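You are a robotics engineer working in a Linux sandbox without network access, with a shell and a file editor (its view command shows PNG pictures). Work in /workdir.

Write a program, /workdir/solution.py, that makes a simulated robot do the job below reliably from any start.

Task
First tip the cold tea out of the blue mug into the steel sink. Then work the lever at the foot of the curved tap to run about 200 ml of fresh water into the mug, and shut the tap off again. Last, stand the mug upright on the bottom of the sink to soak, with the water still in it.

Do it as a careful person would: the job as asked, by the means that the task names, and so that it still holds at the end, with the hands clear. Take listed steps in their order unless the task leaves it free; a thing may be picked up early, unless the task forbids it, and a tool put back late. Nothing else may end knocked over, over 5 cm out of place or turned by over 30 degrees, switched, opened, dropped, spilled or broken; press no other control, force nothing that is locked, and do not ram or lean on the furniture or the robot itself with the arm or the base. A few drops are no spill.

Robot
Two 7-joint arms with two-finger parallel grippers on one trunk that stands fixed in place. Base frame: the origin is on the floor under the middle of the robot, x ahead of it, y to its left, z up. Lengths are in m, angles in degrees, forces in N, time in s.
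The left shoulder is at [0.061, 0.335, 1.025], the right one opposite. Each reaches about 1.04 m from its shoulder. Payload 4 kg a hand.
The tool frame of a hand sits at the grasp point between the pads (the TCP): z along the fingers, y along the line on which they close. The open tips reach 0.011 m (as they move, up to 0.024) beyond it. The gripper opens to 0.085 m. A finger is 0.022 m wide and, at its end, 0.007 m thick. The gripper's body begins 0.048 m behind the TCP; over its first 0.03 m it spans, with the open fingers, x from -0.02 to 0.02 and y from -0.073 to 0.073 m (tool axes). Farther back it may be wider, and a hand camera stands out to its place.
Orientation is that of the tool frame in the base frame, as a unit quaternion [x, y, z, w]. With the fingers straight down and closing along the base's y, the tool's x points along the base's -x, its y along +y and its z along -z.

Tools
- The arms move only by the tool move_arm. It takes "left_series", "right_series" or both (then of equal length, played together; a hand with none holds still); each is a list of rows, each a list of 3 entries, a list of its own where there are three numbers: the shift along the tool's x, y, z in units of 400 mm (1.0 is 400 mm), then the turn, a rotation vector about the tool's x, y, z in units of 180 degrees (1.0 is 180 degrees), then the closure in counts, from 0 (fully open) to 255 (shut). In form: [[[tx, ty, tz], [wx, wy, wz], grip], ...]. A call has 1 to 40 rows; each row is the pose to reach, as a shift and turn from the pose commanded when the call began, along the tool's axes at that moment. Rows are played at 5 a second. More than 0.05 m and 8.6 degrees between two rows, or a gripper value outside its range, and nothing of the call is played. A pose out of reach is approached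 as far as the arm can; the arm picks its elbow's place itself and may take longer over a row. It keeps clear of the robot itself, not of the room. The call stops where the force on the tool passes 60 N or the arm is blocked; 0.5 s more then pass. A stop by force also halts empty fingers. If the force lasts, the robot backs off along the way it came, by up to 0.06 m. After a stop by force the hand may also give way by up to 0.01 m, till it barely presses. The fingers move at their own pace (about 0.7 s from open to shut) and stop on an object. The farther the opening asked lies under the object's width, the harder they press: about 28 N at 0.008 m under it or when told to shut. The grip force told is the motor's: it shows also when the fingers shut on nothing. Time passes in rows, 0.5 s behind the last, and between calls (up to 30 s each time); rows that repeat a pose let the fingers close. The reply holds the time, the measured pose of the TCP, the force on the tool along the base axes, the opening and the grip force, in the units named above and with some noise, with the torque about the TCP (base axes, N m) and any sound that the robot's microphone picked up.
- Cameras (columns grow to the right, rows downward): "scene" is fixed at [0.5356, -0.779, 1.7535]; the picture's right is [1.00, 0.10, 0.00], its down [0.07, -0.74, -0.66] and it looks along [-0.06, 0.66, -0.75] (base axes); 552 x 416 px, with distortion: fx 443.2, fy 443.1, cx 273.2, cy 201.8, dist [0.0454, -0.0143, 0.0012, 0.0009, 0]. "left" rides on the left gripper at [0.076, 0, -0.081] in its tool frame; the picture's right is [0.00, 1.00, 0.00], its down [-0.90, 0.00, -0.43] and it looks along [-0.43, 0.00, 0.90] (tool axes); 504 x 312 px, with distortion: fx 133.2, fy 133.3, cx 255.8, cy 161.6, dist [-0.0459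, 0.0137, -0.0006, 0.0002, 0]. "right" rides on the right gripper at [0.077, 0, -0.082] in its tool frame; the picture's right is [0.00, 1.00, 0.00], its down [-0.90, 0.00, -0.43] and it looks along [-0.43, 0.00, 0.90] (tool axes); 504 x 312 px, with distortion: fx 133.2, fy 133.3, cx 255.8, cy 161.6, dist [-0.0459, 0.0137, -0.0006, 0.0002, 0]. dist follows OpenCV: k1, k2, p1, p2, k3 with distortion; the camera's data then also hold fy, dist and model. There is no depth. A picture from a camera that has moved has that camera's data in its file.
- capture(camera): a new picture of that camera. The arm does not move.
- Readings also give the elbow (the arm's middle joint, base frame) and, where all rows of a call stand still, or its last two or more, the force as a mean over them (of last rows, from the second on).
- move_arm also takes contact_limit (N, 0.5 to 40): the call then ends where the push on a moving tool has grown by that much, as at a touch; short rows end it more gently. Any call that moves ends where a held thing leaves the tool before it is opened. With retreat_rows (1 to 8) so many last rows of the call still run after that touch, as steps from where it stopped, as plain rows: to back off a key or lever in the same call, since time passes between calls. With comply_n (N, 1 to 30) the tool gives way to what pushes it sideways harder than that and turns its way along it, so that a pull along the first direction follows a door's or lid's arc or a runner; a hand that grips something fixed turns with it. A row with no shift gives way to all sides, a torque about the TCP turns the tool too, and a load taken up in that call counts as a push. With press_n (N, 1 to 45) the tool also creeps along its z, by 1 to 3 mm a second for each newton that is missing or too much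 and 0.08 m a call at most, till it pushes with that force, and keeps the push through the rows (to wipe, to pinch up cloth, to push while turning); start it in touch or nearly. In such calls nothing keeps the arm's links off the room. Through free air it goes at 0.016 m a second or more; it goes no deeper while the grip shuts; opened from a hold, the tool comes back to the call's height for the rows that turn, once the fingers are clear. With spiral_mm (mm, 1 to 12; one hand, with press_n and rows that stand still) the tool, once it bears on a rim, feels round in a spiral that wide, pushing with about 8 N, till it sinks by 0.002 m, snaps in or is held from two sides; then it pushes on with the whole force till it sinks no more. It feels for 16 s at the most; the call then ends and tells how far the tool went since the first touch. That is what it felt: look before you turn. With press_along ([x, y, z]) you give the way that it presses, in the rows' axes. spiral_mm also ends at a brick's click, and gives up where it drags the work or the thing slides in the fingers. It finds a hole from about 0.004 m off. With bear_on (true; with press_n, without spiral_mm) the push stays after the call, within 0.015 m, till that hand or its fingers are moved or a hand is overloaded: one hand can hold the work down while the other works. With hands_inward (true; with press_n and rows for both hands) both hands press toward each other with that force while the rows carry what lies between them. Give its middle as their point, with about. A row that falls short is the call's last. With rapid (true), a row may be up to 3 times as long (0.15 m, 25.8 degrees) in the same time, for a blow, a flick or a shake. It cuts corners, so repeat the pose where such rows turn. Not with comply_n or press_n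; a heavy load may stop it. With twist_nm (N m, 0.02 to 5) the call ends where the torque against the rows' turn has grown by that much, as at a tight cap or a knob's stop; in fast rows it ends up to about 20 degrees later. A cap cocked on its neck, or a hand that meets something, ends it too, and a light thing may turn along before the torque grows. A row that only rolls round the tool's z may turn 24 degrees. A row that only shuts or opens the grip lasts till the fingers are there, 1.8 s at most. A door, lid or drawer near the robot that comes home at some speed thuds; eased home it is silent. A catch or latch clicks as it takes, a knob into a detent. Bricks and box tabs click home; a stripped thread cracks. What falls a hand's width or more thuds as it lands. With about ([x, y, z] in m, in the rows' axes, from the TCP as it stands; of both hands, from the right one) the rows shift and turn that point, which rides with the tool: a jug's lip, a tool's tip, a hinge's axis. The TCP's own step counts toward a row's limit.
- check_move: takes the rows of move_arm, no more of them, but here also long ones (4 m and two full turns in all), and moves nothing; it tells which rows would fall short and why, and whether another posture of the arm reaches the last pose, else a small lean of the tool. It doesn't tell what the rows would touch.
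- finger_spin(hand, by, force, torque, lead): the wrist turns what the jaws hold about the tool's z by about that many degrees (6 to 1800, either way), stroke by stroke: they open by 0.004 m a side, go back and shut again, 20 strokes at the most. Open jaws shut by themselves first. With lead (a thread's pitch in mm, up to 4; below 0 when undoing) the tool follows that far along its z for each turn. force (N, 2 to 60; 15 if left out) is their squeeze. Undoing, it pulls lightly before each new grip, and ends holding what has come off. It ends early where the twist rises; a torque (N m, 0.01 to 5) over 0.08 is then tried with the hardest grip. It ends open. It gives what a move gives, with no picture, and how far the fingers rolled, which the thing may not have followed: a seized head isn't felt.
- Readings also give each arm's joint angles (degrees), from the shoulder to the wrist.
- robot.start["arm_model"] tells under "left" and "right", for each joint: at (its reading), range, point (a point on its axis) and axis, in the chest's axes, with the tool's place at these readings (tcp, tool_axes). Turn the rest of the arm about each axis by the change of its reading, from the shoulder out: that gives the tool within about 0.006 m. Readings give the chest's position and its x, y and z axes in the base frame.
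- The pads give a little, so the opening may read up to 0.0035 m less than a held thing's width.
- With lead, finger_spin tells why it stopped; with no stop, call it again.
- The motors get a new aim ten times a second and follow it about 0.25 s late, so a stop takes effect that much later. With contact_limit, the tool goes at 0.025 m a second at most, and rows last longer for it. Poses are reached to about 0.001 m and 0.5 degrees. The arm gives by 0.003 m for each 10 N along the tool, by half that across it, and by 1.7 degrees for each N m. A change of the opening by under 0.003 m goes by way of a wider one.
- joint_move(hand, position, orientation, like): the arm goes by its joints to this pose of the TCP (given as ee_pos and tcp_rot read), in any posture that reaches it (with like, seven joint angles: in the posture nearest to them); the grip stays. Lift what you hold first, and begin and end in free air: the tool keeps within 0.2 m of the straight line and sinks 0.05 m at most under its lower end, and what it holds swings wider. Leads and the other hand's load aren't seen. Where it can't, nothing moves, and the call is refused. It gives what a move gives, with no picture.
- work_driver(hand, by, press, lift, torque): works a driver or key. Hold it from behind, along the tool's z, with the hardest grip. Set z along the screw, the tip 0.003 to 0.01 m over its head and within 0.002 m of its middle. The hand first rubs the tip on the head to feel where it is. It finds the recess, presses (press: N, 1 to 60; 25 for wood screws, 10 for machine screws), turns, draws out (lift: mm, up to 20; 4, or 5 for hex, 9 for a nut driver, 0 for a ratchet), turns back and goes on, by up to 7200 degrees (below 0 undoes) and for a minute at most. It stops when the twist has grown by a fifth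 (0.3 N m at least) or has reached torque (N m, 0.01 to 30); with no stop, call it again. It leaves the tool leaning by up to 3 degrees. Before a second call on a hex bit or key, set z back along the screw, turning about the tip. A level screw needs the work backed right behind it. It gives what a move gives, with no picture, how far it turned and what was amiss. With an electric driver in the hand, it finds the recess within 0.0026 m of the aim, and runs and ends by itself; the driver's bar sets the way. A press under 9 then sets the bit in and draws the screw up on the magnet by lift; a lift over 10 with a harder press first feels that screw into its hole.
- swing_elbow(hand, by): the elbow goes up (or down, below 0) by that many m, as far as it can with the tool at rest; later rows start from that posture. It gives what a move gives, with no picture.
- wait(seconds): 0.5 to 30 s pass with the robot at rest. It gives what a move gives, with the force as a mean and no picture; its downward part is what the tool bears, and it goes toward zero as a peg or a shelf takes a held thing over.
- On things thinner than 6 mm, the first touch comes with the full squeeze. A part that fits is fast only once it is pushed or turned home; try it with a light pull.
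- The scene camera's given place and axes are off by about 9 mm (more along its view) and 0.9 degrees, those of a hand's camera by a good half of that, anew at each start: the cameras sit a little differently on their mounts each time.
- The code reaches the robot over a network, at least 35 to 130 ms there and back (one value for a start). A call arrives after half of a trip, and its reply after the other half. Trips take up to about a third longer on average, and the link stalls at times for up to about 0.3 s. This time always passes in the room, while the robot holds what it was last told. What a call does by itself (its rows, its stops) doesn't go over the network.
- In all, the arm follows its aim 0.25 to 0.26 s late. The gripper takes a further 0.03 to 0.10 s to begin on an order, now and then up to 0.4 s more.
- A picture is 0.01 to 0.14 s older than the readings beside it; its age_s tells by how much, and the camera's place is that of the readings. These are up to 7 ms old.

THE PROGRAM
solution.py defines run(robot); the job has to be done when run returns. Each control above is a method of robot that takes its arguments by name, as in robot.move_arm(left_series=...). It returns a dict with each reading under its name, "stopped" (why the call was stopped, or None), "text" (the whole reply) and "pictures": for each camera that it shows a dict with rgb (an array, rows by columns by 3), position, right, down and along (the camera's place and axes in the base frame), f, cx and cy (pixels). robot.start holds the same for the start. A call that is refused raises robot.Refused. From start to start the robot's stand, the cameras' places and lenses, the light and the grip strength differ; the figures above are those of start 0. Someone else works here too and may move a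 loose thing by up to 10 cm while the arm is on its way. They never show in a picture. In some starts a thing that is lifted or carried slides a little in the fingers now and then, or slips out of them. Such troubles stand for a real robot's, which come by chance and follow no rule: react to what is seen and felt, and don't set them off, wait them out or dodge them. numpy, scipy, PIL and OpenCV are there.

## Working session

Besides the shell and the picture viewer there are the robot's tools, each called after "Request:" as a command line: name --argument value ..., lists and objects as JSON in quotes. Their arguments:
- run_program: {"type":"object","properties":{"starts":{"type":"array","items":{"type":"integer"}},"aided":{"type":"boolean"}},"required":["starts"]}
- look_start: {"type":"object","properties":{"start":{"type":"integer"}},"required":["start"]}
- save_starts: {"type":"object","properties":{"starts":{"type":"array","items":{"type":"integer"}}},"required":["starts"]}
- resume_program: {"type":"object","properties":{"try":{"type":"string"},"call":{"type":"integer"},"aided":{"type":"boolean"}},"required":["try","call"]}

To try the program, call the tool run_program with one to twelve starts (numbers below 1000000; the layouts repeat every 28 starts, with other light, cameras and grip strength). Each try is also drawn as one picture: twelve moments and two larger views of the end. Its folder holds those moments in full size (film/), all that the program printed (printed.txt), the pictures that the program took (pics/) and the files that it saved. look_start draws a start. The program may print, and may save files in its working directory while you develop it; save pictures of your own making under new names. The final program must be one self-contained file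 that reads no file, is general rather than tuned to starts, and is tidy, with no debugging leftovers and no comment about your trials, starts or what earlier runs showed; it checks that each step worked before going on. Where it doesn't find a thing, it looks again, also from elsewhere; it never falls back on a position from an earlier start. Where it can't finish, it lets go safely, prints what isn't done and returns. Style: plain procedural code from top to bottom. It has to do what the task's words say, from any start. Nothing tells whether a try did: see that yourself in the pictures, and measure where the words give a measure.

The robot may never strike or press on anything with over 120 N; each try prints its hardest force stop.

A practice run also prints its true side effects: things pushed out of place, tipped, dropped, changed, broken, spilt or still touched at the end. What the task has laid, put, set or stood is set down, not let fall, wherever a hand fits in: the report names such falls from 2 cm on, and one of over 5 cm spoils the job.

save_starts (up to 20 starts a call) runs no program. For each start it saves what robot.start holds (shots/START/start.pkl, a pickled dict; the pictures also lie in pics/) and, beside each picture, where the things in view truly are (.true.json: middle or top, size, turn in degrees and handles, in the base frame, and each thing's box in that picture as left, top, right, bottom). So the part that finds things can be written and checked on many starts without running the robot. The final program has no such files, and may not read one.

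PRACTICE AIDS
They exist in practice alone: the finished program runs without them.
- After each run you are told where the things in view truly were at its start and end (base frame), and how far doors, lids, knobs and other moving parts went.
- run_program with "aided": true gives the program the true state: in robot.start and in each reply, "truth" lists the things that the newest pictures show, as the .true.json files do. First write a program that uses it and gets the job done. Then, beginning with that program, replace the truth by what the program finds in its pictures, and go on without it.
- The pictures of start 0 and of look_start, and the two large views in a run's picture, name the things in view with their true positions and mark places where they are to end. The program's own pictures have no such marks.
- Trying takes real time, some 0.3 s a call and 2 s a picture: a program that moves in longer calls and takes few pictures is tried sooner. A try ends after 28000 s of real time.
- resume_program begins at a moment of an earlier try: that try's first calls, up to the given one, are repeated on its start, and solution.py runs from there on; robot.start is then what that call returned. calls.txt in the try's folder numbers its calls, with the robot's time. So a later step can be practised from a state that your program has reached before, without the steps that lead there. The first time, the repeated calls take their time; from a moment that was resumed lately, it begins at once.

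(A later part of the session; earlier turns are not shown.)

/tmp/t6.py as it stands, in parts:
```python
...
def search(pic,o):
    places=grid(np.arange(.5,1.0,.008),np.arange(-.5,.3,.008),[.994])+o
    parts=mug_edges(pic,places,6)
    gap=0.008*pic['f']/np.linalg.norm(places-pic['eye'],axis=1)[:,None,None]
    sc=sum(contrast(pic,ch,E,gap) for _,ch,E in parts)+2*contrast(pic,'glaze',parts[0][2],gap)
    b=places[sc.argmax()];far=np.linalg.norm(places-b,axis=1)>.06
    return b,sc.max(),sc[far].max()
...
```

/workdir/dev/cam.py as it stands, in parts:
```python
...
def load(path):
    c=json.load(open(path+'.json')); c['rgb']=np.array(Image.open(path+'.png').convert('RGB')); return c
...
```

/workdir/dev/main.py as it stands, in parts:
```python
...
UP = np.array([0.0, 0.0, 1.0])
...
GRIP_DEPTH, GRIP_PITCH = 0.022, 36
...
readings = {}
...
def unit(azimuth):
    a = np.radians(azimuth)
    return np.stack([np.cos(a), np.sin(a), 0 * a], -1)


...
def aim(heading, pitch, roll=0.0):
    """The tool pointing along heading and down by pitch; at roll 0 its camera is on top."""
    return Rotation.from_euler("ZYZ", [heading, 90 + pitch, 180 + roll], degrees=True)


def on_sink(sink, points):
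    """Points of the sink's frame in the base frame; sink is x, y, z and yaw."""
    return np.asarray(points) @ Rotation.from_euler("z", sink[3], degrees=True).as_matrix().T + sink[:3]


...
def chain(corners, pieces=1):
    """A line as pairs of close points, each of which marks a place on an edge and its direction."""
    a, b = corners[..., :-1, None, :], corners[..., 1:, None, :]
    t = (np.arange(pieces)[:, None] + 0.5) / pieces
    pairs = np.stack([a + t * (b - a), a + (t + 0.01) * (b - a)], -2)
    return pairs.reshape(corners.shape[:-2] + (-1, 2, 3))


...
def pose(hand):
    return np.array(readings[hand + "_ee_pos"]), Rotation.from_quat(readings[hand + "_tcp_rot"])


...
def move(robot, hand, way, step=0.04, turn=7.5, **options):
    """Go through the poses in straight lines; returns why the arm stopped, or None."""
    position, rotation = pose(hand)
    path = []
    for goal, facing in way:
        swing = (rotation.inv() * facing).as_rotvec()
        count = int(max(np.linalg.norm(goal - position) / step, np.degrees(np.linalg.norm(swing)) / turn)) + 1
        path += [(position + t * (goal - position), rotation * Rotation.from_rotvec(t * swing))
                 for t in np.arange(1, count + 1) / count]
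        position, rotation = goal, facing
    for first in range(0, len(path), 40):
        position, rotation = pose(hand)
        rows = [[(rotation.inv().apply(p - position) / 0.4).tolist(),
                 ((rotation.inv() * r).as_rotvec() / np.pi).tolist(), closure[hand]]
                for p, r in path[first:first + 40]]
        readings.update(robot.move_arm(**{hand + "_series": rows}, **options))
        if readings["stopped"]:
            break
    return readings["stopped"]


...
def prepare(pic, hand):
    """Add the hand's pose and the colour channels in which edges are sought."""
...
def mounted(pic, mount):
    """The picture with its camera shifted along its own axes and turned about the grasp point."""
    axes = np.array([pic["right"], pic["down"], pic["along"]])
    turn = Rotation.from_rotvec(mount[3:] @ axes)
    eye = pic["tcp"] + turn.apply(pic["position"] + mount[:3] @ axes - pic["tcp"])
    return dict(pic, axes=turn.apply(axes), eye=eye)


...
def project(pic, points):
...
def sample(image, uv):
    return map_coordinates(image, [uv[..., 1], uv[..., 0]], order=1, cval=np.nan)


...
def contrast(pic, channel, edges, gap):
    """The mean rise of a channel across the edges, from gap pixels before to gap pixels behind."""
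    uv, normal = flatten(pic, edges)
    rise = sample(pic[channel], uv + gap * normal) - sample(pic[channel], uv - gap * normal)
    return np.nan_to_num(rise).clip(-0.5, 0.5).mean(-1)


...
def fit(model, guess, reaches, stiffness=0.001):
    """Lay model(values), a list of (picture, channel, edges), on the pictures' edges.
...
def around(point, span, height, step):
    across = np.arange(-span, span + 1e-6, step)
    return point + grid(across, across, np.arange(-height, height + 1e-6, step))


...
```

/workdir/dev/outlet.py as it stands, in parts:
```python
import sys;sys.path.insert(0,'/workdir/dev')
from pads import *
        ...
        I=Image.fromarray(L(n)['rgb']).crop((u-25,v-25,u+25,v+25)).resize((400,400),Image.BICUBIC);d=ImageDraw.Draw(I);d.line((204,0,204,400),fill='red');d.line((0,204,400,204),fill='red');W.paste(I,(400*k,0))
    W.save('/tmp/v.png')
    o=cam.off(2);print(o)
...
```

Request:
run_program --starts '[30,31,32,33,34,35,36,37]' --aided true

```text
start 30: the program ran to its end; ended at 162 s after 84 calls; force stops 0; side effects: none; picture: runs/010_start30/film.png
truly, at the start (base frame, m): mug middle [0.67, -0.218, 0.946], turned -90.0 degrees; sink bowl top [0.755, 0.17, 0.731], turned -90.0 degrees; printed tea towel middle [0.562, -0.088, 0.901]; sponge middle [0.585, -0.6, 0.896]; used plastic cup middle [0.585, -0.785, 0.944], turned -90.0 degrees; used plastic cup middle [0.65, -0.705, 0.944], turned -90.0 degrees
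truly, at the end (base frame, m): mug middle [0.837, 0.149, 0.778], turned -36.0 degrees; sink bowl top [0.755, 0.17, 0.731], turned -90.0 degrees; printed tea towel middle [0.562, -0.088, 0.901]; tap spout middle [0.916, 0.048, 1.117], turned to 0.0 degrees (shut 0.0, open 85.0); spray trigger middle [0.845, -0.207, 1.127], turned to -0.0 degrees (shut 0.0, open 22.0); tap lever middle [0.867, -0.021, 0.95], turned to 0.0 degrees (shut 0.0, open 28.0); plastic cup middle [0.753, 0.476, 0.901], turned 5.0 degrees; chopping board middle [0.681, -0.233, 0.891], turned -95.0 degrees; plastic cup middle [0.852, 0.479, 0.901], turned 52.0 degrees; plastic cup middle [0.731, 0.549, 0.901], turned 177.0 degrees; beer bottle middle [0.708, -0.343, 1.011], turned -65.0 degrees; soap bottle cap middle [0.853, -0.327, 1.143], turned -67.0 degrees; microfibre cloth middle [0.876, -0.161, 0.905]; spray bottle middle [0.86, -0.234, 1.024], turned -62.0 degrees; tall plastic cup middle [0.666, 0.591, 0.911], turned -58.0 degrees; bottle stopper middle [0.638, -0.335, 0.911], turned -94.0 degrees
truly, parts that move: tap spout turns from 0 (shut) to 85 (open) degrees: 0 at the start, 0 to 0 on the way, 0 at the end; tap lever turns from 0 (shut) to 28 (open) degrees: 0 at the start, 0 to 5.8 on the way, 0 at the end; spray trigger turns from 0 (shut) to 22 (open) degrees: -0 at the start, -0 to -0 on the way, -0 at the end
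Done: the mug stands in the sink with about 188 ml of water.

start 31: the program ran to its end; ended at 144 s after 69 calls; force stops 0; side effects: none; picture: runs/010_start31/film.png
truly, at the start (base frame, m): mug middle [0.67, -0.268, 0.946], turned -90.0 degrees; sink bowl top [0.755, 0.12, 0.731], turned -90.0 degrees; printed tea towel middle [0.562, -0.138, 0.901]; sponge middle [0.585, -0.65, 0.896]; plastic cup middle [0.532, 0.424, 0.901], turned -89.0 degrees; plastic cup middle [0.633, 0.424, 0.901], turned -42.0 degrees; used plastic cup middle [0.585, -0.835, 0.944], turned -90.0 degrees; used plastic cup middle [0.65, -0.755, 0.944], turned -90.0 degrees; bottle stopper middle [0.638, -0.385, 0.911], turned -92.0 degrees; sink plug middle [0.67, -0.65, 0.898], turned -90.0 degrees
truly, at the end (base frame, m): mug middle [0.837, 0.099, 0.778], turned -37.0 degrees; sink bowl top [0.755, 0.12, 0.731], turned -90.0 degrees; printed tea towel middle [0.562, -0.138, 0.901]; tap spout middle [0.916, -0.002, 1.117], turned to 0.0 degrees (shut 0.0, open 85.0); spray trigger middle [0.845, -0.256, 1.127], turned to -0.0 degrees (shut 0.0, open 22.0); plastic cup middle [0.633, 0.424, 0.901], turned -42.0 degrees; tap lever middle [0.867, -0.07, 0.95], turned to 0.1 degrees (shut 0.0, open 28.0); plastic cup middle [0.532, 0.424, 0.901], turned -89.0 degrees; plastic cup middle [0.753, 0.427, 0.901], turned 5.0 degrees; chopping board middle [0.681, -0.283, 0.891], turned -94.0 degrees; tall plastic cup middle [0.596, 0.492, 0.911], turned 83.0 degrees; plastic cup middle [0.852, 0.429, 0.901], turned 52.0 degrees; beer bottle middle [0.708, -0.393, 1.011], turned -65.0 degrees; plastic cup middle [0.731, 0.5, 0.901], turned 177.0 degrees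; soap bottle cap middle [0.853, -0.377, 1.143], turned -67.0 degrees; microfibre cloth middle [0.876, -0.211, 0.905]
truly, parts that move: spray trigger turns from 0 (shut) to 22 (open) degrees: -0 at the start, -0 to -0 on the way, -0 at the end; tap spout turns from 0 (shut) to 85 (open) degrees: 0 at the start, 0 to 0 on the way, 0 at the end; tap lever turns from 0 (shut) to 28 (open) degrees: 0 at the start, 0 to 5.5 on the way, 0.1 at the end
Done: the mug stands in the sink with about 207 ml of water.

start 32: the program ran to its end; ended at 149 s after 70 calls; force stops 0; side effects: none; picture: runs/010_start32/film.png
truly, at the start (base frame, m): mug middle [0.72, -0.218, 0.946], turned -90.0 degrees; sink bowl top [0.805, 0.17, 0.731], turned -90.0 degrees; sponge middle [0.635, -0.6, 0.896]; plastic cup middle [0.582, 0.474, 0.901], turned -89.0 degrees; used plastic cup middle [0.635, -0.785, 0.944], turned -90.0 degrees; used plastic cup middle [0.7, -0.705, 0.944], turned -90.0 degrees
truly, at the end (base frame, m): mug middle [0.887, 0.149, 0.778], turned -37.0 degrees; sink bowl top [0.805, 0.17, 0.731], turned -90.0 degrees; printed tea towel middle [0.612, -0.088, 0.901]; tap spout middle [0.966, 0.048, 1.117], turned to 0.0 degrees (shut 0.0, open 85.0); spray trigger middle [0.895, -0.207, 1.127], turned to -0.0 degrees (shut 0.0, open 22.0); tap lever middle [0.917, -0.021, 0.95], turned to 0.0 degrees (shut 0.0, open 28.0); plastic cup middle [0.582, 0.474, 0.901], turned -89.0 degrees; plastic cup middle [0.803, 0.476, 0.901], turned 5.0 degrees; chopping board middle [0.731, -0.233, 0.891], turned -95.0 degrees; tall plastic cup middle [0.647, 0.541, 0.911], turned 83.0 degrees; plastic cup middle [0.902, 0.479, 0.901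], turned 52.0 degrees; plastic cup middle [0.781, 0.549, 0.901], turned 177.0 degrees; beer bottle middle [0.758, -0.343, 1.011], turned -65.0 degrees; soap bottle cap middle [0.903, -0.327, 1.143], turned -67.0 degrees; microfibre cloth middle [0.926, -0.161, 0.905]; spray bottle middle [0.91, -0.234, 1.024], turned -62.0 degrees
truly, parts that move: tap spout turns from 0 (shut) to 85 (open) degrees: 0 at the start, 0 to 0 on the way, 0 at the end; tap lever turns from 0 (shut) to 28 (open) degrees: 0 at the start, 0 to 5.2 on the way, 0 at the end; spray trigger turns from 0 (shut) to 22 (open) degrees: -0 at the start, -0 to -0 on the way, -0 at the end
Done: the mug stands in the sink with about 213 ml of water.

start 33: the program ran to its end; ended at 145 s after 69 calls; force stops 0; side effects: none; picture: runs/010_start33/film.png
truly, at the start (base frame, m): mug middle [0.67, -0.218, 0.946], turned -90.0 degrees; sink bowl top [0.755, 0.17, 0.731], turned -90.0 degrees; sponge middle [0.585, -0.6, 0.896]; printed tea towel middle [0.562, -0.088, 0.901]; used plastic cup middle [0.585, -0.785, 0.944], turned -90.0 degrees; used plastic cup middle [0.65, -0.705, 0.944], turned -90.0 degrees; tall plastic cup middle [0.52, 0.572, 0.911], turned 36.0 degrees; tall plastic cup middle [0.597, 0.541, 0.911], turned 83.0 degrees
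truly, at the end (base frame, m): mug middle [0.832, 0.15, 0.778], turned -38.0 degrees; sink bowl top [0.755, 0.17, 0.731], turned -90.0 degrees; printed tea towel middle [0.562, -0.088, 0.901]; tap spout middle [0.916, 0.048, 1.117], turned to -0.0 degrees (shut 0.0, open 85.0); spray trigger middle [0.845, -0.207, 1.127], turned to -0.0 degrees (shut 0.0, open 22.0); tap lever middle [0.867, -0.021, 0.95], turned to 0.0 degrees (shut 0.0, open 28.0); plastic cup middle [0.753, 0.476, 0.901], turned 5.0 degrees; chopping board middle [0.681, -0.233, 0.891], turned -95.0 degrees; tall plastic cup middle [0.597, 0.541, 0.911], turned 83.0 degrees; beer bottle middle [0.708, -0.343, 1.011], turned -65.0 degrees; plastic cup middle [0.731, 0.549, 0.901], turned 177.0 degrees; soap bottle cap middle [0.853, -0.327, 1.143], turned -67.0 degrees; microfibre cloth middle [0.876, -0.161, 0.905]; spray bottle middle [0.86, -0.234, 1.024], turned -62.0 degrees; tall plastic cup middle [0.666, 0.591, 0.911], turned -58.0 degrees; bottle stopper middle [0.638, -0.335, 0.911], turned -94.0 degrees
truly, parts that move: tap spout turns from 0 (shut) to 85 (open) degrees: 0 at the start, 0 to 0 on the way, -0 at the end; tap lever turns from 0 (shut) to 28 (open) degrees: 0 at the start, 0 to 5.1 on the way, 0 at the end; spray trigger turns from 0 (shut) to 22 (open) degrees: -0 at the start, -0 to -0 on the way, -0 at the end
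Done: the mug stands in the sink with about 191 ml of water.

start 34: the program ran to its end; ended at 144 s after 68 calls; force stops 0; side effects: none; picture: runs/010_start34/film.png
truly, at the start (base frame, m): mug middle [0.67, -0.268, 0.946], turned -90.0 degrees; sink bowl top [0.755, 0.12, 0.731], turned -90.0 degrees; sponge middle [0.585, -0.65, 0.896]; used plastic cup middle [0.585, -0.835, 0.944], turned -90.0 degrees; used plastic cup middle [0.65, -0.755, 0.944], turned -90.0 degrees; printed tea towel middle [0.562, -0.138, 0.901]; bottle stopper middle [0.638, -0.385, 0.911], turned -92.0 degrees; sink plug middle [0.67, -0.65, 0.898], turned -90.0 degrees
truly, at the end (base frame, m): mug middle [0.838, 0.099, 0.778], turned -37.0 degrees; sink bowl top [0.755, 0.12, 0.731], turned -90.0 degrees; printed tea towel middle [0.562, -0.138, 0.901]; tap spout middle [0.916, -0.002, 1.117], turned to 0.0 degrees (shut 0.0, open 85.0); spray trigger middle [0.845, -0.256, 1.127], turned to -0.0 degrees (shut 0.0, open 22.0); plastic cup middle [0.633, 0.424, 0.901], turned -42.0 degrees; tap lever middle [0.867, -0.07, 0.95], turned to 0.0 degrees (shut 0.0, open 28.0); plastic cup middle [0.532, 0.424, 0.901], turned -89.0 degrees; plastic cup middle [0.753, 0.427, 0.901], turned 5.0 degrees; chopping board middle [0.681, -0.283, 0.891], turned -94.0 degrees; tall plastic cup middle [0.596, 0.492, 0.911], turned 83.0 degrees; plastic cup middle [0.852, 0.429, 0.901], turned 52.0 degrees; plastic cup middle [0.731, 0.5, 0.901], turned 177.0 degrees; beer bottle middle [0.708, -0.393, 1.011], turned -65.0 degrees; soap bottle cap middle [0.853, -0.377, 1.143], turned -67.0 degrees; microfibre cloth middle [0.876, -0.211, 0.905]
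truly, parts that move: spray trigger turns from 0 (shut) to 22 (open) degrees: -0 at the start, -0 to -0 on the way, -0 at the end; tap spout turns from 0 (shut) to 85 (open) degrees: 0 at the start, 0 to 0 on the way, 0 at the end; tap lever turns from 0 (shut) to 28 (open) degrees: 0 at the start, 0 to 5.7 on the way, 0 at the end; bucket handle turns from 0 (shut) to 214 (open) degrees: -0 at the start, -0 to -0 on the way, -0 at the end
Done: the mug stands in the sink with about 184 ml of water.

start 35: the program ran to its end; ended at 145 s after 69 calls; force stops 0; side effects: none; picture: runs/010_start35/film.png
truly, at the start (base frame, m): mug middle [0.72, -0.218, 0.946], turned -90.0 degrees; sink bowl top [0.805, 0.17, 0.731], turned -90.0 degrees; sponge middle [0.635, -0.6, 0.896]
truly, at the end (base frame, m): mug middle [0.887, 0.149, 0.778], turned -37.0 degrees; sink bowl top [0.805, 0.17, 0.731], turned -90.0 degrees; printed tea towel middle [0.612, -0.088, 0.901]; tap spout middle [0.966, 0.048, 1.117], turned to 0.0 degrees (shut 0.0, open 85.0); spray trigger middle [0.895, -0.207, 1.127], turned to -0.0 degrees (shut 0.0, open 22.0); plastic cup middle [0.683, 0.474, 0.901], turned -42.0 degrees; tap lever middle [0.917, -0.021, 0.95], turned to 0.2 degrees (shut 0.0, open 28.0); plastic cup middle [0.803, 0.476, 0.901], turned 5.0 degrees; chopping board middle [0.731, -0.233, 0.891], turned -95.0 degrees; tall plastic cup middle [0.647, 0.541, 0.911], turned 83.0 degrees; plastic cup middle [0.781, 0.549, 0.901], turned 177.0 degrees; beer bottle middle [0.758, -0.343, 1.011], turned -65.0 degrees; soap bottle cap middle [0.903, -0.327, 1.143], turned -67.0 degrees; microfibre cloth middle [0.926, -0.161, 0.905]; spray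 bottle middle [0.91, -0.234, 1.024], turned -62.0 degrees; tall plastic cup middle [0.57, 0.572, 0.911], turned 36.0 degrees
truly, parts that move: tap spout turns from 0 (shut) to 85 (open) degrees: 0 at the start, 0 to 0 on the way, 0 at the end; tap lever turns from 0 (shut) to 28 (open) degrees: 0 at the start, 0 to 5.2 on the way, 0.2 at the end; spray trigger turns from 0 (shut) to 22 (open) degrees: -0 at the start, -0 to -0 on the way, -0 at the end
Done: the mug stands in the sink with about 191 ml of water.

start 36: the program ran to its end; ended at 152 s after 70 calls; force stops 0; side effects: none; picture: runs/010_start36/film.png
truly, at the start (base frame, m): mug middle [0.67, -0.218, 0.946], turned -90.0 degrees; sink bowl top [0.755, 0.17, 0.731], turned -90.0 degrees; plastic cup middle [0.532, 0.474, 0.901], turned -89.0 degrees; sponge middle [0.585, -0.6, 0.896]; printed tea towel middle [0.562, -0.088, 0.901]; used plastic cup middle [0.585, -0.785, 0.944], turned -90.0 degrees; plastic cup middle [0.633, 0.474, 0.901], turned -42.0 degrees; used plastic cup middle [0.65, -0.705, 0.944], turned -90.0 degrees
truly, at the end (base frame, m): mug middle [0.838, 0.15, 0.778], turned -37.0 degrees; sink bowl top [0.755, 0.17, 0.731], turned -90.0 degrees; printed tea towel middle [0.562, -0.088, 0.901]; tap spout middle [0.916, 0.048, 1.117], turned to 0.0 degrees (shut 0.0, open 85.0); spray trigger middle [0.845, -0.207, 1.127], turned to -0.0 degrees (shut 0.0, open 22.0); tap lever middle [0.867, -0.021, 0.95], turned to 0.1 degrees (shut 0.0, open 28.0); plastic cup middle [0.532, 0.474, 0.901], turned -89.0 degrees; plastic cup middle [0.753, 0.476, 0.901], turned 5.0 degrees; chopping board middle [0.681, -0.233, 0.891], turned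 -95.0 degrees; tall plastic cup middle [0.597, 0.541, 0.911], turned 83.0 degrees; plastic cup middle [0.852, 0.479, 0.901], turned 52.0 degrees; beer bottle middle [0.708, -0.343, 1.011], turned -65.0 degrees; plastic cup middle [0.731, 0.549, 0.901], turned 177.0 degrees; soap bottle cap middle [0.853, -0.327, 1.143], turned -67.0 degrees; microfibre cloth middle [0.876, -0.161, 0.905]; spray bottle middle [0.86, -0.234, 1.024], turned -62.0 degrees
truly, parts that move: tap spout turns from 0 (shut) to 85 (open) degrees: 0 at the start, 0 to 0 on the way, 0 at the end; tap lever turns from 0 (shut) to 28 (open) degrees: 0 at the start, 0 to 5.2 on the way, 0.1 at the end; spray trigger turns from 0 (shut) to 22 (open) degrees: -0 at the start, -0 to -0 on the way, -0 at the end
Done: the mug stands in the sink with about 210 ml of water.

start 37: the program ran to its end; ended at 150 s after 69 calls; force stops 0; side effects: none; picture: runs/010_start37/film.png
truly, at the start (base frame, m): mug middle [0.67, -0.268, 0.946], turned -90.0 degrees; sink bowl top [0.755, 0.12, 0.731], turned -90.0 degrees; sponge middle [0.585, -0.65, 0.896]; printed tea towel middle [0.562, -0.138, 0.901]
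truly, at the end (base frame, m): mug middle [0.837, 0.099, 0.778], turned -37.0 degrees; sink bowl top [0.755, 0.12, 0.731], turned -90.0 degrees; printed tea towel middle [0.562, -0.138, 0.901]; tap spout middle [0.916, -0.002, 1.117], turned to -0.0 degrees (shut 0.0, open 85.0); spray trigger middle [0.845, -0.257, 1.127], turned to -0.0 degrees (shut 0.0, open 22.0); tap lever middle [0.867, -0.071, 0.95], turned to 0.0 degrees (shut 0.0, open 28.0); plastic cup middle [0.633, 0.424, 0.901], turned -42.0 degrees; plastic cup middle [0.753, 0.426, 0.901], turned 5.0 degrees; chopping board middle [0.681, -0.283, 0.891], turned -95.0 degrees; tall plastic cup middle [0.597, 0.491, 0.911], turned 83.0 degrees; plastic cup middle [0.852, 0.429, 0.901], turned 52.0 degrees; beer bottle middle [0.708, -0.393, 1.011], turned -65.0 degrees; soap bottle cap middle [0.853, -0.377, 1.143], turned -67.0 degrees; plastic cup middle [0.731, 0.499, 0.901], turned 177.0 degrees; microfibre cloth middle [0.876, -0.211, 0.905]; spray bottle middle [0.86, -0.284, 1.024], turned -62.0 degrees
truly, parts that move: spray trigger turns from 0 (shut) to 22 (open) degrees: -0 at the start, -0 to -0 on the way, -0 at the end; tap spout turns from 0 (shut) to 85 (open) degrees: 0 at the start, 0 to 0 on the way, -0 at the end; tap lever turns from 0 (shut) to 28 (open) degrees: 0 at the start, 0 to 5.5 on the way, 0 at the end
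Done: the mug stands in the sink with about 209 ml of water.
```

```bash
cd /workdir; for s in 30 31 32 33 34 35 36 37; do echo $s; grep -E "held_mug|try_grasp|tea_share|run_water" runs/010_start$s/log.txt | sed 's/held_mug -> (pic, //' | awk '{$1="";printf "%s;",$0}'; echo; done; sed -n 14,75p runs/010_start30/log.txt | cut -c1-170 | grep -v "move_arm.*\[0.45"; grep -n "truly\|mug" runs/010_start33/log.txt | cut -c1-120
```

```text
30
 try_grasp -> False; try_grasp -> True; [ 0.0219 0.0001 -0.0077]); [ 0.0222 0.0007 -0.0088]); [ 0.0222 0.0005 -0.0085]); tea_share -> 0.; [ 0.0224 0.0007 -0.009 ]); run_water -> 187.68; [ 0.0222 0.0003 -0.0087]);
31
 try_grasp -> True; [ 0.0148 -0. -0.0073]); [ 0.0156 0.0001 -0.0076]); [ 0.0155 0.0002 -0.008 ]); tea_share -> 0.; [ 0.0155 0.0002 -0.008 ]); run_water -> 207.06; [ 0.0151 0.0003 -0.008 ]);
32
 try_grasp -> True; [ 0.0193 -0. -0.0097]); [ 0.0158 0.0004 -0.0085]); [ 0.0156 0.0005 -0.0083]); tea_share -> 0.; [ 0.0156 0.0005 -0.0084]); run_water -> 213.18; [ 0.0161 0.0002 -0.0081]);
33
 try_grasp -> True; [ 0.0184 -0.0007 -0.0108]); [ 0.0188 -0.0004 -0.0111]); [ 0.0126 -0.0005 -0.0078]); tea_share -> 0.; [ 0.0129 -0.0006 -0.008 ]); run_water -> 190.74; [ 0.0132 -0.0005 -0.0079]);
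34
 try_grasp -> True; [ 0.0197 0.0006 -0.0101]); [ 0.0204 0.0003 -0.0103]); [ 0.0204 0.0001 -0.01 ]); tea_share -> 0.; [ 0.0203 0. -0.01 ]); run_water -> 183.6; [ 0.0203 0.0003 -0.0103]);
35
 try_grasp -> True; [ 0.0177 -0.0001 -0.0104]); [ 0.0181 -0.0001 -0.0119]); [ 0.0176 -0.0002 -0.0119]); tea_share -> 0.; [ 0.0179 0. -0.0117]); run_water -> 190.74; [ 0.0179 -0.0002 -0.0114]);
36
 try_grasp -> True; [ 0.0194 0.0005 -0.0125]); [ 0.0195 0.0002 -0.0131]); [ 0.0194 -0.0001 -0.0128]); tea_share -> 0.; [ 0.0193 -0.0002 -0.0129]); run_water -> 210.12; [ 0.0193 0.0001 -0.0133]);
37
 try_grasp -> True; [ 0.0216 -0.0008 -0.0079]); [ 0.0156 -0.0002 -0.004 ]); [ 0.016 -0.0004 -0.0042]); tea_share -> 0.; [ 0.0159 -0.0004 -0.0042]); run_water -> 209.1; [ 0.0161 -0.0004 -0.0042]);
  34.5 #10 move_arm left [0.6156, -0.022, 1.1116] F [0.5, -0.3, 0.6] M [0.02, -0.01, -0.01] 0.0851 [22, 24, 7, 84, 125, -48, -103]  
  36.0 #11 move_arm left [0.6156, -0.0217, 1.1114] F [0.8, 0.3, 0.5] M [0.0, -0.04, 0.02] 0.0851 [22, 24, 7, 84, 125, -48, -102]  
  36.8 #12 capture left [('mug', [0.67, -0.218, 0.946], -90.0, 0)] [{}]
  36.8 search_mug -> [ 0.669  -0.205   0.9927]
  36.8 #13 move_arm right [0.4498, -0.4199, 1.2394] F [0.6, 1.4, 0.1] M [-0.02, -0.02, 0.0] 0.0853 [33, -18, 54, 95, -20, 66, 52]  
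  37.7 #14 capture right [('mug', [0.67, -0.218, 0.946], -90.0, 0)] [{}]
  37.7 handle_azimuth -> -90
  37.7 #15 move_arm left [0.6405, -0.1456, 1.0216] F [-0.2, 1.0, 0.6] M [0.02, 0.01, -0.04] 0.0851 [28, 38, 0, 81, 112, -31, -93]  
  39.1 #16 move_arm left [0.6402, -0.1456, 1.0211] F [0.3, 0.5, 1.1] M [-0.03, -0.01, -0.02] 0.0851 [28, 38, 0, 81, 112, -31, -92]  
  40.1 #17 capture left [('mug', [0.67, -0.218, 0.946], -90.0, 0)] [{}]
  40.1 fit -> ([ 0.6698 -0.1998  0.9943], 0.7917)
  40.1 #18 move_arm left [0.6496, -0.1587, 1.0036] F [-0.1, -0.1, 0.5] M [-0.02, 0.0, 0.0] 0.0851 [28, 41, 0, 79, 111, -30, -91]  
  41.3 #19 move_arm left [0.6495, -0.1587, 1.0033] F [-0.2, 0.1, -0.4] M [0.0, 0.0, 0.02] 0.0851 [28, 41, -1, 79, 111, -30, -90]  
  42.0 #20 capture left [('mug', [0.67, -0.218, 0.946], -90.0, 0)] [{}]
  42.0 fit -> ([ 0.67   -0.2007  0.9938], 0.8125)
  42.0 #21 move_arm left [0.6677, -0.1965, 0.9745] F [0.5, 0.4, 0.7] M [0.05, 0.02, -0.02] 0.0851 [31, 47, 1, 72, 111, -29, -93]  
  44.9 #22 move_arm left [0.6679, -0.1962, 0.9746] F [0.3, -0.1, 0.2] M [0.0, 0.01, -0.02] 0.0773 [31, 47, 1, 72, 111, -29, -93]  
  46.2 #23 move_arm left [0.6674, -0.1993, 1.0459] F [-0.5, 1.4, -0.7] M [-0.03, 0.0, -0.03] 0.0 [35, 43, 8, 66, 120, -36, -108] stopped in row 5 (left hand): the held th
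  48.6 #24 move_arm left [0.6674, -0.1993, 1.046] F [0.7, -0.6, 0.3] M [0.02, 0.02, 0.0] 0.0849 [35, 43, 8, 66, 120, -36, -108]  
  50.5 #25 move_arm left [0.6375, -0.1387, 1.0949] F [-0.5, -0.4, 0.3] M [0.01, 0.01, -0.01] 0.0849 [32, 33, 8, 76, 120, -40, -106]  
  52.1 try_grasp -> False
  52.1 #26 move_arm left [0.6156, -0.0245, 1.1106] F [-0.7, 0.1, 0.3] M [-0.01, 0.01, -0.03] 0.0849 [25, 24, 11, 84, 122, -49, -101]  
  54.0 #27 move_arm left [0.6148, -0.0241, 1.1108] F [-0.7, 0.5, 0.0] M [0.0, 0.0, 0.0] 0.0849 [25, 24, 11, 84, 122, -49, -101]  
  55.5 #28 capture left [('mug', [0.678, -0.219, 0.946], -89.0, 0)] [{}]
  55.5 search_mug -> [ 0.681  -0.2048  0.9927]
  55.5 #29 move_arm right [0.4498, -0.4199, 1.2394] F [-0.4, 0.2, 0.7] M [-0.03, -0.01, -0.01] 0.0853 [33, -18, 54, 95, -20, 66, 52]  
  56.5 #30 capture right [('mug', [0.678, -0.219, 0.946], -89.0, 0)] [{}]
  56.5 handle_azimuth -> -95
  56.5 #31 move_arm left [0.6518, -0.1413, 1.0229] F [-0.7, -0.3, -0.4] M [0.01, -0.04, 0.01] 0.0849 [29, 39, 3, 78, 113, -34, -94]  
  58.0 #32 move_arm left [0.6519, -0.1411, 1.0229] F [0.3, 0.7, -0.3] M [0.03, 0.02, -0.03] 0.0849 [29, 39, 3, 79, 113, -34, -94]  
  58.8 #33 capture left [('mug', [0.678, -0.219, 0.946], -89.0, 0)] [{}]
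  58.8 fit -> ([ 0.6771 -0.2011  0.9944], 0.7812)
  58.8 #34 move_arm left [0.6572, -0.1598, 1.0039] F [0.0, -0.8, 0.1] M [-0.01, -0.01, -0.01] 0.0849 [30, 42, 2, 78, 110, -31, -92]  
  59.9 #35 move_arm left [0.6573, -0.1596, 1.0044] F [0.3, -0.1, -0.1] M [0.0, -0.01, 0.01] 0.0849 [30, 42, 2, 78, 110, -31, -92]  
  60.7 #36 capture left [('mug', [0.678, -0.219, 0.946], -89.0, 0)] [{}]
  60.7 fit -> ([ 0.6772 -0.2016  0.9938], 0.8333)
  60.7 #37 move_arm left [0.6751, -0.1969, 0.9708] F [-0.6, -1.0, 0.0] M [0.0, -0.03, -0.02] 0.0849 [32, 48, 3, 71, 110, -30, -94]  
  63.7 #38 move_arm left [0.6751, -0.1968, 0.9713] F [0.4, 0.6, -0.7] M [-0.03, 0.01, 0.02] 0.0774 [32, 48, 3, 71, 110, -31, -94]  
  65.1 #39 move_arm left [0.6749, -0.2016, 1.0479] F [0.5, -0.1, -5.0] M [0.03, -0.01, 0.03] 0.0774 [37, 44, 11, 64, 118, -38, -108]  
  68.4 weigh -> 4.99
  68.4 try_grasp -> True
  68.4 #41 move_arm left [0.675, -0.2016, 1.0478] F [0.3, -0.3, -4.5] M [0.03, -0.02, -0.01] 0.0774 [37, 44, 11, 64, 118, -38, -108]  
  69.1 #42 capture left [('mug', [0.678, -0.224, 1.023], -89.0, 0)] [{}]
  69.1 fit -> ([ 0.6779 -0.2076  1.07  ], 0.7188)
  69.1 held_mug -> (pic, [ 0.0219  0.0001 -0.0077])
  69.1 #43 move_arm left [0.7598, 0.1499, 0.9602] F [0.5, 0.8, -4.7] M [0.0, 0.08, 0.02] 0.0774 [41, 42, 31, 105, -6, -24, -18]  
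  75.5 #44 move_arm left [0.7599, 0.1497, 0.9597] F [-0.1, 0.9, -5.4] M [0.03, 0.06, -0.01] 0.0774 [41, 42, 31, 105, -6, -24, -18]  
  76.2 #45 capture left [('mug', [0.785, 0.14, 0.939], -29.0, 10)] [{}]
  76.2 fit -> ([0.7617 0.1488 0.9835], 0.8229)
  76.2 held_mug -> (pic, [ 0.0222  0.0007 -0.0088])
  76.2 fit -> ([ 0.7667 -0.023   0.8825  0.7908 -0.0094  0.0104  0.0055  0.0054  0.0054 -0.0032], 0.5646)
  76.2 #46 move_arm left [0.7586, 0.149, 0.9604] F [-0.4, -0.7, -5.8] M [0.11, 0.04, 0.04] 0.0774 [31, 40, 14, 107, -19, -31, -43]  
  79.0 #47 move_arm left [0.7606, 0.1503, 0.9581] F [-0.1, -0.8, -3.3] M [0.05, 0.08, 0.0] 0.0774 [16, 42, -7, 107, -28, -40, -85]  
  83.7 #48 move_arm left [0.7585, 0.1512, 0.9597] F [0.4, 0.1, -2.6] M [0.02, 0.12, -0.02] 0.0774 [5, 44, -23, 107, -32, -45, -117]  
  89.6 weigh -> 3.
  89.6 #50 move_arm left [0.7583, 0.149, 0.96] F [-0.5, -0.6, -2.5] M [0.0, 0.03, 0.01] 0.0774 [41, 44, 30, 108, -10, -32, -15]  
  94.4 #51 move_arm left [0.7583, 0.1495, 0.9601] F [0.1, 0.0, -3.4] M [0.04, 0.03, -0.01] 0.0774 [41, 44, 30, 108, -10, -32, -15]  
  95.1 #52 capture left [('mug', [0.785, 0.14, 0.941], -29.0, 14)] [{}]
  95.1 fit -> ([0.7587 0.1489 0.9839], 0.7708)
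  95.1 held_mug -> (pic, [ 0.0222  0.0005 -0.0085])
  95.1 tea_share -> 0.
  95.1 #53 joint_move right [0.5952, 0.0053, 1.1871] F [-0.8, 0.8, 0.1] M [-0.03, 0.01, -0.03] 0.0853 [42, 22, -13, 73, 53, 64, -70]  
4:  22.8 #4 capture left [('mug', [0.67, -0.218, 0.946], -90.0, 0)] []
6:  23.6 #6 capture right [('mug', [0.67, -0.218, 0.946], -90.0, 0)] []
12:  34.7 #9 capture left [('mug', [0.67, -0.218, 0.946], -90.0, 0)] [{}]
16:  37.1 #12 capture left [('mug', [0.67, -0.218, 0.946], -90.0, 0)] [{}]
17:  37.1 search_mug -> [ 0.6692 -0.2061  0.9936]
19:  38.1 #14 capture right [('mug', [0.67, -0.218, 0.946], -90.0, 0)] [{}]
23:  40.4 #17 capture left [('mug', [0.67, -0.218, 0.946], -90.0, 0)] [{}]
27:  42.7 #20 capture left [('mug', [0.67, -0.218, 0.946], -90.0, 0)] [{}]
35:  51.0 #26 capture left [('mug', [0.671, -0.217, 1.021], -90.0, 1)] [{}]
37:  51.0 held_mug -> (pic, [ 0.0184 -0.0007 -0.0108])
40:  58.4 #29 capture left [('mug', [0.78, 0.139, 0.936], -30.0, 10)] [{}]
42:  58.4 held_mug -> (pic, [ 0.0188 -0.0004 -0.0111])
50:  77.8 #36 capture left [('mug', [0.781, 0.14, 0.931], -30.0, 10)] [{}]
52:  77.8 held_mug -> (pic, [ 0.0126 -0.0005 -0.0078])
60:  92.9 #42 capture left [('mug', [0.781, 0.141, 0.931], -30.0, 10)] [{}]
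62:  92.9 held_mug -> (pic, [ 0.0129 -0.0006 -0.008 ])
83: 133.6 #62 capture left [('mug', [0.86, 0.15, 0.906], -41.0, 10)] [{}]
85: 133.6 held_mug -> (pic, [ 0.0132 -0.0005 -0.0079])
91: 143.2 #68 capture left [('mug', [0.832, 0.15, 0.778], -38.0, 0)] [{}]
```

```bash
cd /workdir && cat > /tmp/t8.py <<'E'
import sys,glob,pickle,re;sys.path.insert(0,'/workdir/dev')
import main as M
from main import *
from PIL import Image,ImageDraw
np.set_printoptions(suppress=True,precision=4,linewidth=170)
def chans(p):
    M.readings.update({p['hand']+'_ee_pos':p['tcp'],p['hand']+'_tcp_rot':p['rotation'].as_quat()});return prepare(p,p['hand'])
R=[]
for d in sorted(glob.glob('/workdir/runs/0[01][09]_start*')):
    P=[chans(p) for p in pickle.load(open(d+'/pics.pkl','rb'))]
    f=[np.array(re.search(r'\[(.*)\]',l).group(1).split(),float) for l in open(d+'/log.txt') if ' fit ->' in l]
    v=f[3];mt={'left':np.r_[f[0],v[4:7]],'right':np.r_[f[1],v[7:]]}
    R.append((d,v[:4],[mounted(p,mt[p['hand']]) for p in P[:3]],P))
def arch(p):
    x,y,az,Rr,zc,end=p[:6];a=np.radians(np.linspace(20,end,25))[:,None]
    return np.array([x,y,zc])+Rr*(1-np.cos(a))*unit(az)+Rr*np.sin(a)*UP
def edges(pic,sink,p):
    c=on_sink(sink,arch(p));n=np.cross(np.gradient(c,axis=0),c-pic['eye']);n*=p[6]/np.linalg.norm(n,axis=1,keepdims=True)
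    return np.concatenate([chain((c+n)[::-1]),chain(c-n)])
p0=np.array([.194,0,123,.105,.222,168,.012])
for sg in (1,-1):
    q=p0*[1,1,1,1,1,1,sg];print(sg,np.mean([contrast(v,'white',edges(v,s,q),3) for _,s,V,_ in R for v in V]))
sg=1 if np.mean([contrast(v,'white',edges(v,s,p0),3) for _,s,V,_ in R for v in V])>0 else -1
p0[6]*=sg
p,q=fit(lambda p:[(v,'white',edges(v,s,p)) for _,s,V,_ in R for v in V],p0,(6,4,3,2),np.array([1e4,1e4,.001,.001,.001,10,.001]));print(p,q,arch(p)[-1])
for d,s,V,P in R:
    az=np.arange(80,215,1.)
    sc=np.array([sum(contrast(v,'white',edges(v,s,np.r_[p[:2],a,p[3:]]),2) for v in V)/3 for a in az]);b=az[sc.argmax()]
    w,q=fit(lambda a:[(v,'white',edges(v,s,np.r_[p[:2],a,p[3:]])) for v in V],[b],(3,2))
    print(d[-11:],b,sc.max().round(2),sc[np.abs(az-b)>10].max().round(2),w,round(q,2))
W=Image.new('RGB',(504*3,312*4))
for k,v in enumerate(R[1][2]):
    I=Image.fromarray(v['rgb']);dr=ImageDraw.Draw(I)
    for u in project(v,edges(v,R[1][1],p)[:,0]):dr.point(tuple(u),fill='lime')
    W.paste(I,(k*504,0))
for k,r in enumerate(R): W.paste(Image.fromarray(r[3][-1]['rgb']),(k%3*504,312+k//3*312))
W.save('/tmp/v.png')
E
python3 /tmp/t8.py
```

```text
1 -0.033524584
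-1 0.033524778
[  0.194   -0.     123.9393   0.1036   0.2062 168.0001  -0.0027] 0.1257716049382716 [0.0796 0.17   0.2277]
/009_start1 163.0 0.04 0.03 [163.9954] 0.1
010_start30 134.0 0.04 0.04 [133.4205] 0.09
010_start31 134.0 0.03 0.03 [134.2628] 0.09
010_start32 163.0 0.04 0.04 [163.1256] 0.1
010_start33 134.0 0.05 0.04 [134.2069] 0.15
010_start34 135.0 0.03 0.03 [135.2342] 0.09
010_start35 162.0 0.04 0.04 [162.9961] 0.08
010_start36 170.0 0.05 0.04 [169.2962] 0.08
010_start37 136.0 0.04 0.04 [136.3595] 0.13
```

View /tmp/v.png

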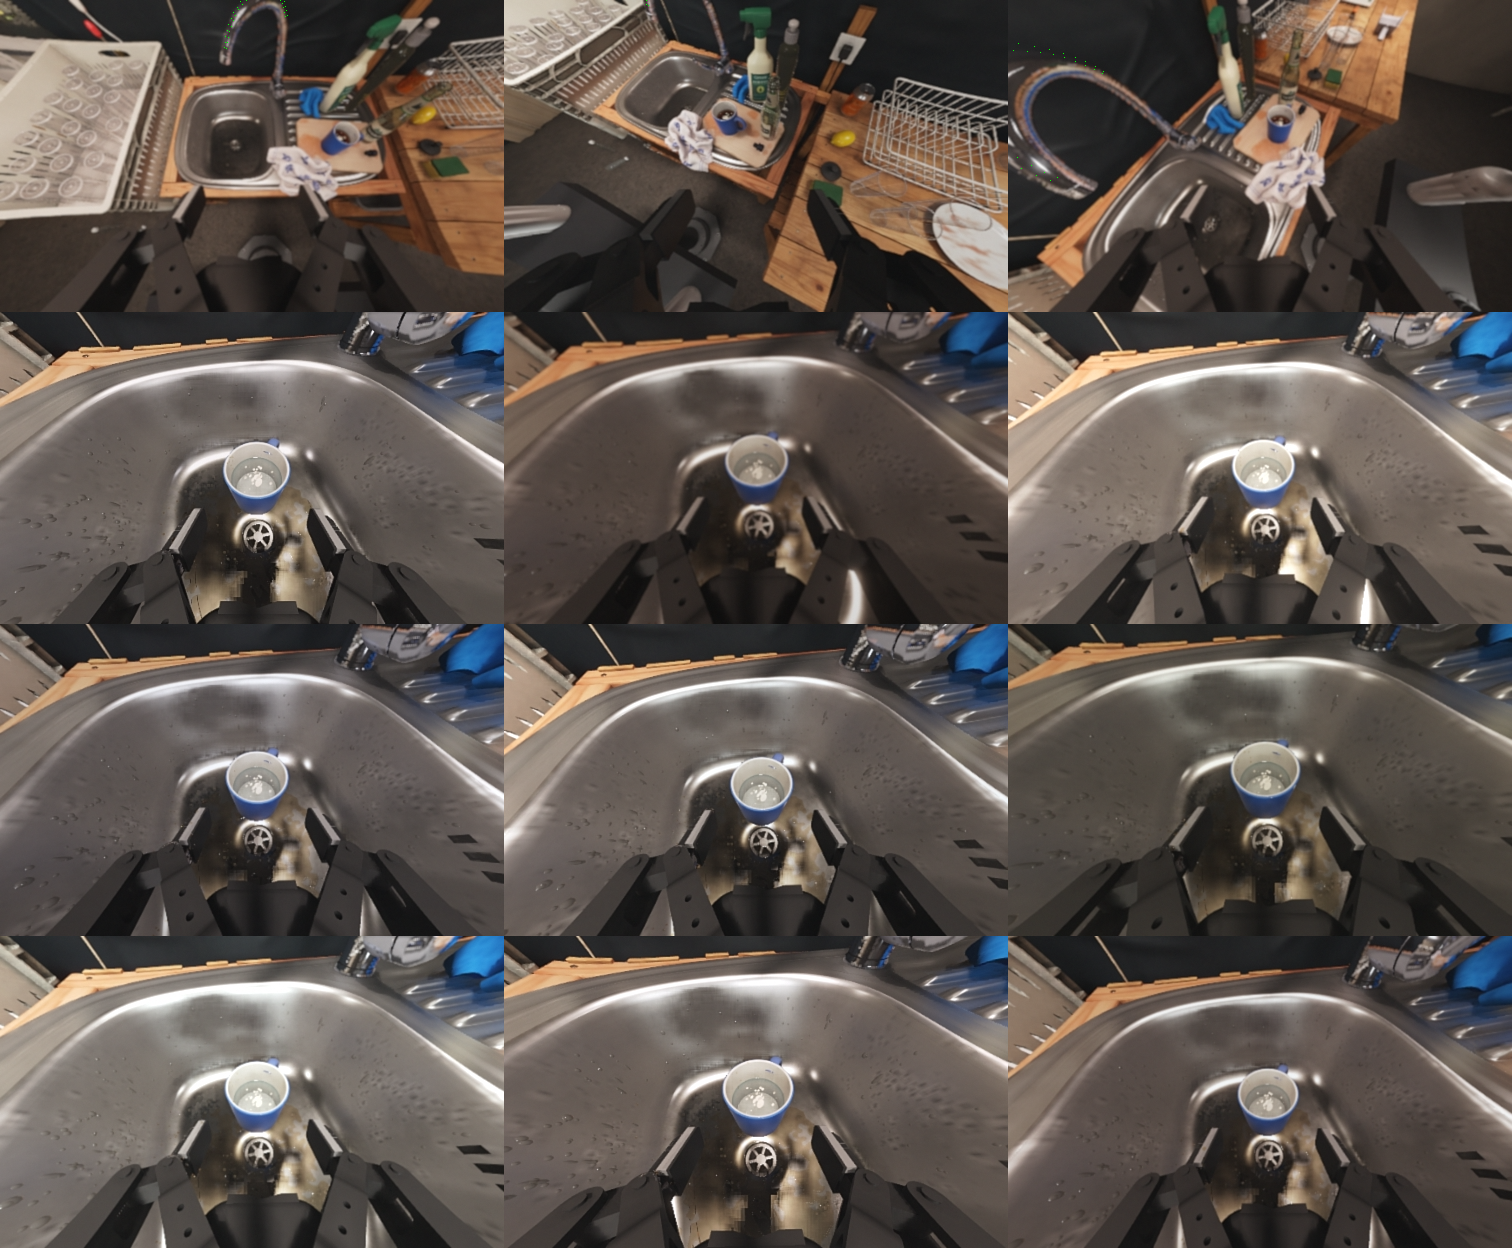

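```bash
cd /workdir && python3 - <<'E'
s=open('/tmp/t8.py').read()
a=s.index("p0=np.array");b=s.index("for d,s,V,P in R:")
s=s[:a]+'''from scipy.optimize import differential_evolution
sub=[(v,s) for _,s,V,_ in R[:6] for v in (V[0],V[2])]
def cost(p): return -np.mean([contrast(v,'white',edges(v,s,p),2.5) for v,s in sub])
r=differential_evolution(cost,[(.18,.205),(-.01,.01),(118,130),(.09,.12),(.15,.24),(165,166),(-.0135,.0135)],maxiter=35,popsize=8,seed=1,polish=False);print(r.x,r.fun)
p,q=fit(lambda p:[(v,'white',edges(v,s,p)) for _,s,V,_ in R for v in V],r.x,(3,2),np.array([.001,.001,.001,.001,.001,10,.001]));print(p,q,arch(p)[-1])
'''+s[b:]
s=s.replace("for k,r in enumerate(R): W.paste","for k,r in enumerate([]): W.paste").replace("W.save","W.crop((0,0,1512,312)).save")
open('/tmp/t8.py','w').write(s)
E
python3 /tmp/t8.py
```

```text
[  0.1939   0.0031 120.8257   0.0968   0.189  165.4304   0.009 ] -0.32957467436790466
[  0.1864   0.0052 122.6961   0.0966   0.1929 165.4305   0.0086] 0.36651234567901236 [0.0837 0.1652 0.2172]
/009_start1 123.0 0.21 0.12 [122.6382] 0.33
010_start30 123.0 0.24 0.13 [122.9308] 0.35
010_start31 122.0 0.26 0.13 [122.1976] 0.42
010_start32 123.0 0.22 0.12 [123.0779] 0.34
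010_start33 123.0 0.28 0.16 [122.5923] 0.42
010_start34 123.0 0.26 0.15 [122.963] 0.35
010_start35 123.0 0.21 0.12 [122.8829] 0.31
010_start36 122.0 0.24 0.16 [122.3456] 0.35
010_start37 123.0 0.3 0.18 [122.6638] 0.49
```

View /tmp/v.png

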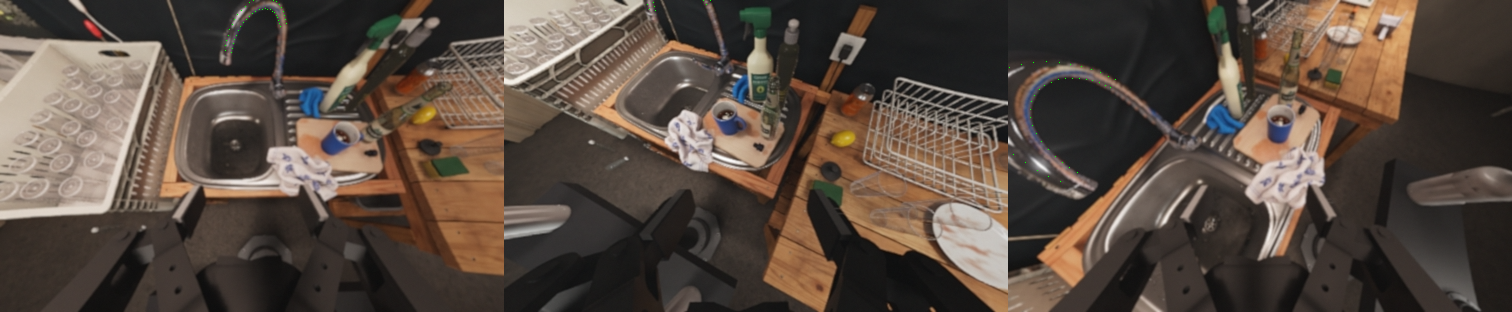

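```bash
cd /workdir && cat > /tmp/t9.py <<'E'
import sys,glob,pickle,re;sys.path.insert(0,'/workdir/dev')
import main as M
from main import *
np.set_printoptions(suppress=True,precision=2,linewidth=170)
out=[]
for d in sorted(glob.glob('/workdir/runs/0[01][09]_start*')):
    L=open(d+'/log.txt').read().split('\n');i=[k for k,l in enumerate(L) if 'take_lever' in l][0];j=[k for k,l in enumerate(L) if 'run_water' in l][0]
    W=[(float(l.split()[0]),float(l.split()[-1])) for l in L[i:j] if 'weigh' in l]
    mv=[float(l.split()[0]) for l in L[i:j] if 'move_arm right' in l]
    dry=W[0][1];t=np.array([w[0] for w in W[1:-1]]);g=(np.array([w[1] for w in W[1:-1]])-dry)*102;fin=(W[-1][1]-dry)*102
    opened=t[0]-1.6;close=mv[-2]
    a,b=np.polyfit(t-opened,g,1);out.append((a,-b/a,fin/a-(close-opened),fin,close-opened,len(t),mv[-1]-close))
print(np.array(out),np.mean(out,0),np.std(out,0))
def chans(p):
    M.readings.update({p['hand']+'_ee_pos':p['tcp'],p['hand']+'_tcp_rot':p['rotation'].as_quat()});return prepare(p,p['hand'])
for d in sorted(glob.glob('/workdir/runs/0[01][09]_start*')):
    P=[chans(p) for p in pickle.load(open(d+'/pics.pkl','rb'))];r=[]
    for pic in (P[-6],P[-5],P[-4],P[-2]):
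        tilt = pic["rotation"] * aim(0, GRIP_PITCH).inv();disc = around(np.zeros(3), 0.03, 0, 0.001)
        b=sample(pic["brown"], project(pic, pic['tcp']+tilt.apply(.022*UP+disc[np.linalg.norm(disc, axis=1) < 0.028])));r.append(np.percentile(b,[50,90,99]))
    print(d[-7:],*r)
import cam
p=cam.load('/workdir/runs/005_start2/pics/037_left');p=prepare(p,'left');print(np.percentile(p['brown'][150:240,210:300],[50,90,95,99]))
E
python3 /tmp/t9.py
```

```text
[[ 14.28   1.17   0.9  228.48  15.1    9.     1.  ]
 [ 13.42   0.29   1.58 187.68  12.4    7.     1.  ]
 [ 13.78   0.84   1.93 207.06  13.1    8.     1.  ]
 [ 11.92   0.81   2.48 213.18  15.4    9.     0.9 ]
 [ 12.31   0.2    1.79 190.74  13.7    8.     1.  ]
 [ 15.27   1.22  -0.38 183.6   12.4    7.     1.  ]
 [ 11.88  -0.27   2.66 190.74  13.4    8.     1.  ]
 [ 12.2    0.71   2.03 210.12  15.2    9.     1.1 ]
 [ 12.66   0.11   3.02 209.1   13.5    8.     1.  ]] [ 13.08   0.57   1.78 202.3   13.8    8.11   1.  ] [ 1.11  0.48  0.96 14.    1.1   0.74  0.05]
_start1 [0.38 0.89 1.  ] [0.68 1.   1.  ] [0.17 0.21 0.31] [0.09 0.18 0.21]
start30 [0.39 0.78 0.96] [0.63 1.   1.  ] [0.31 0.35 0.38] [0.22 0.28 0.34]
start31 [0.37 0.93 1.  ] [0.59 1.   1.  ] [0.2  0.26 0.33] [0.16 0.22 0.27]
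start32 [0.31 0.79 0.99] [0.45 1.   1.  ] [0.15 0.18 0.28] [0.07 0.14 0.18]
start33 [0.34 0.81 1.  ] [0.63 1.   1.  ] [0.19 0.21 0.27] [0.13 0.19 0.26]
start34 [0.33 0.75 0.93] [0.52 1.   1.  ] [0.26 0.3  0.36] [0.17 0.26 0.32]
start35 [0.35 0.87 1.  ] [0.59 1.   1.  ] [0.14 0.19 0.24] [0.08 0.16 0.2 ]
start36 [0.35 0.82 1.  ] [0.63 1.   1.  ] [0.23 0.25 0.32] [0.15 0.21 0.29]
start37 [0.37 0.79 0.97] [0.59 1.   1.  ] [0.23 0.27 0.31] [0.17 0.25 0.3 ]
[0.21 1.   1.   1.  ]
```

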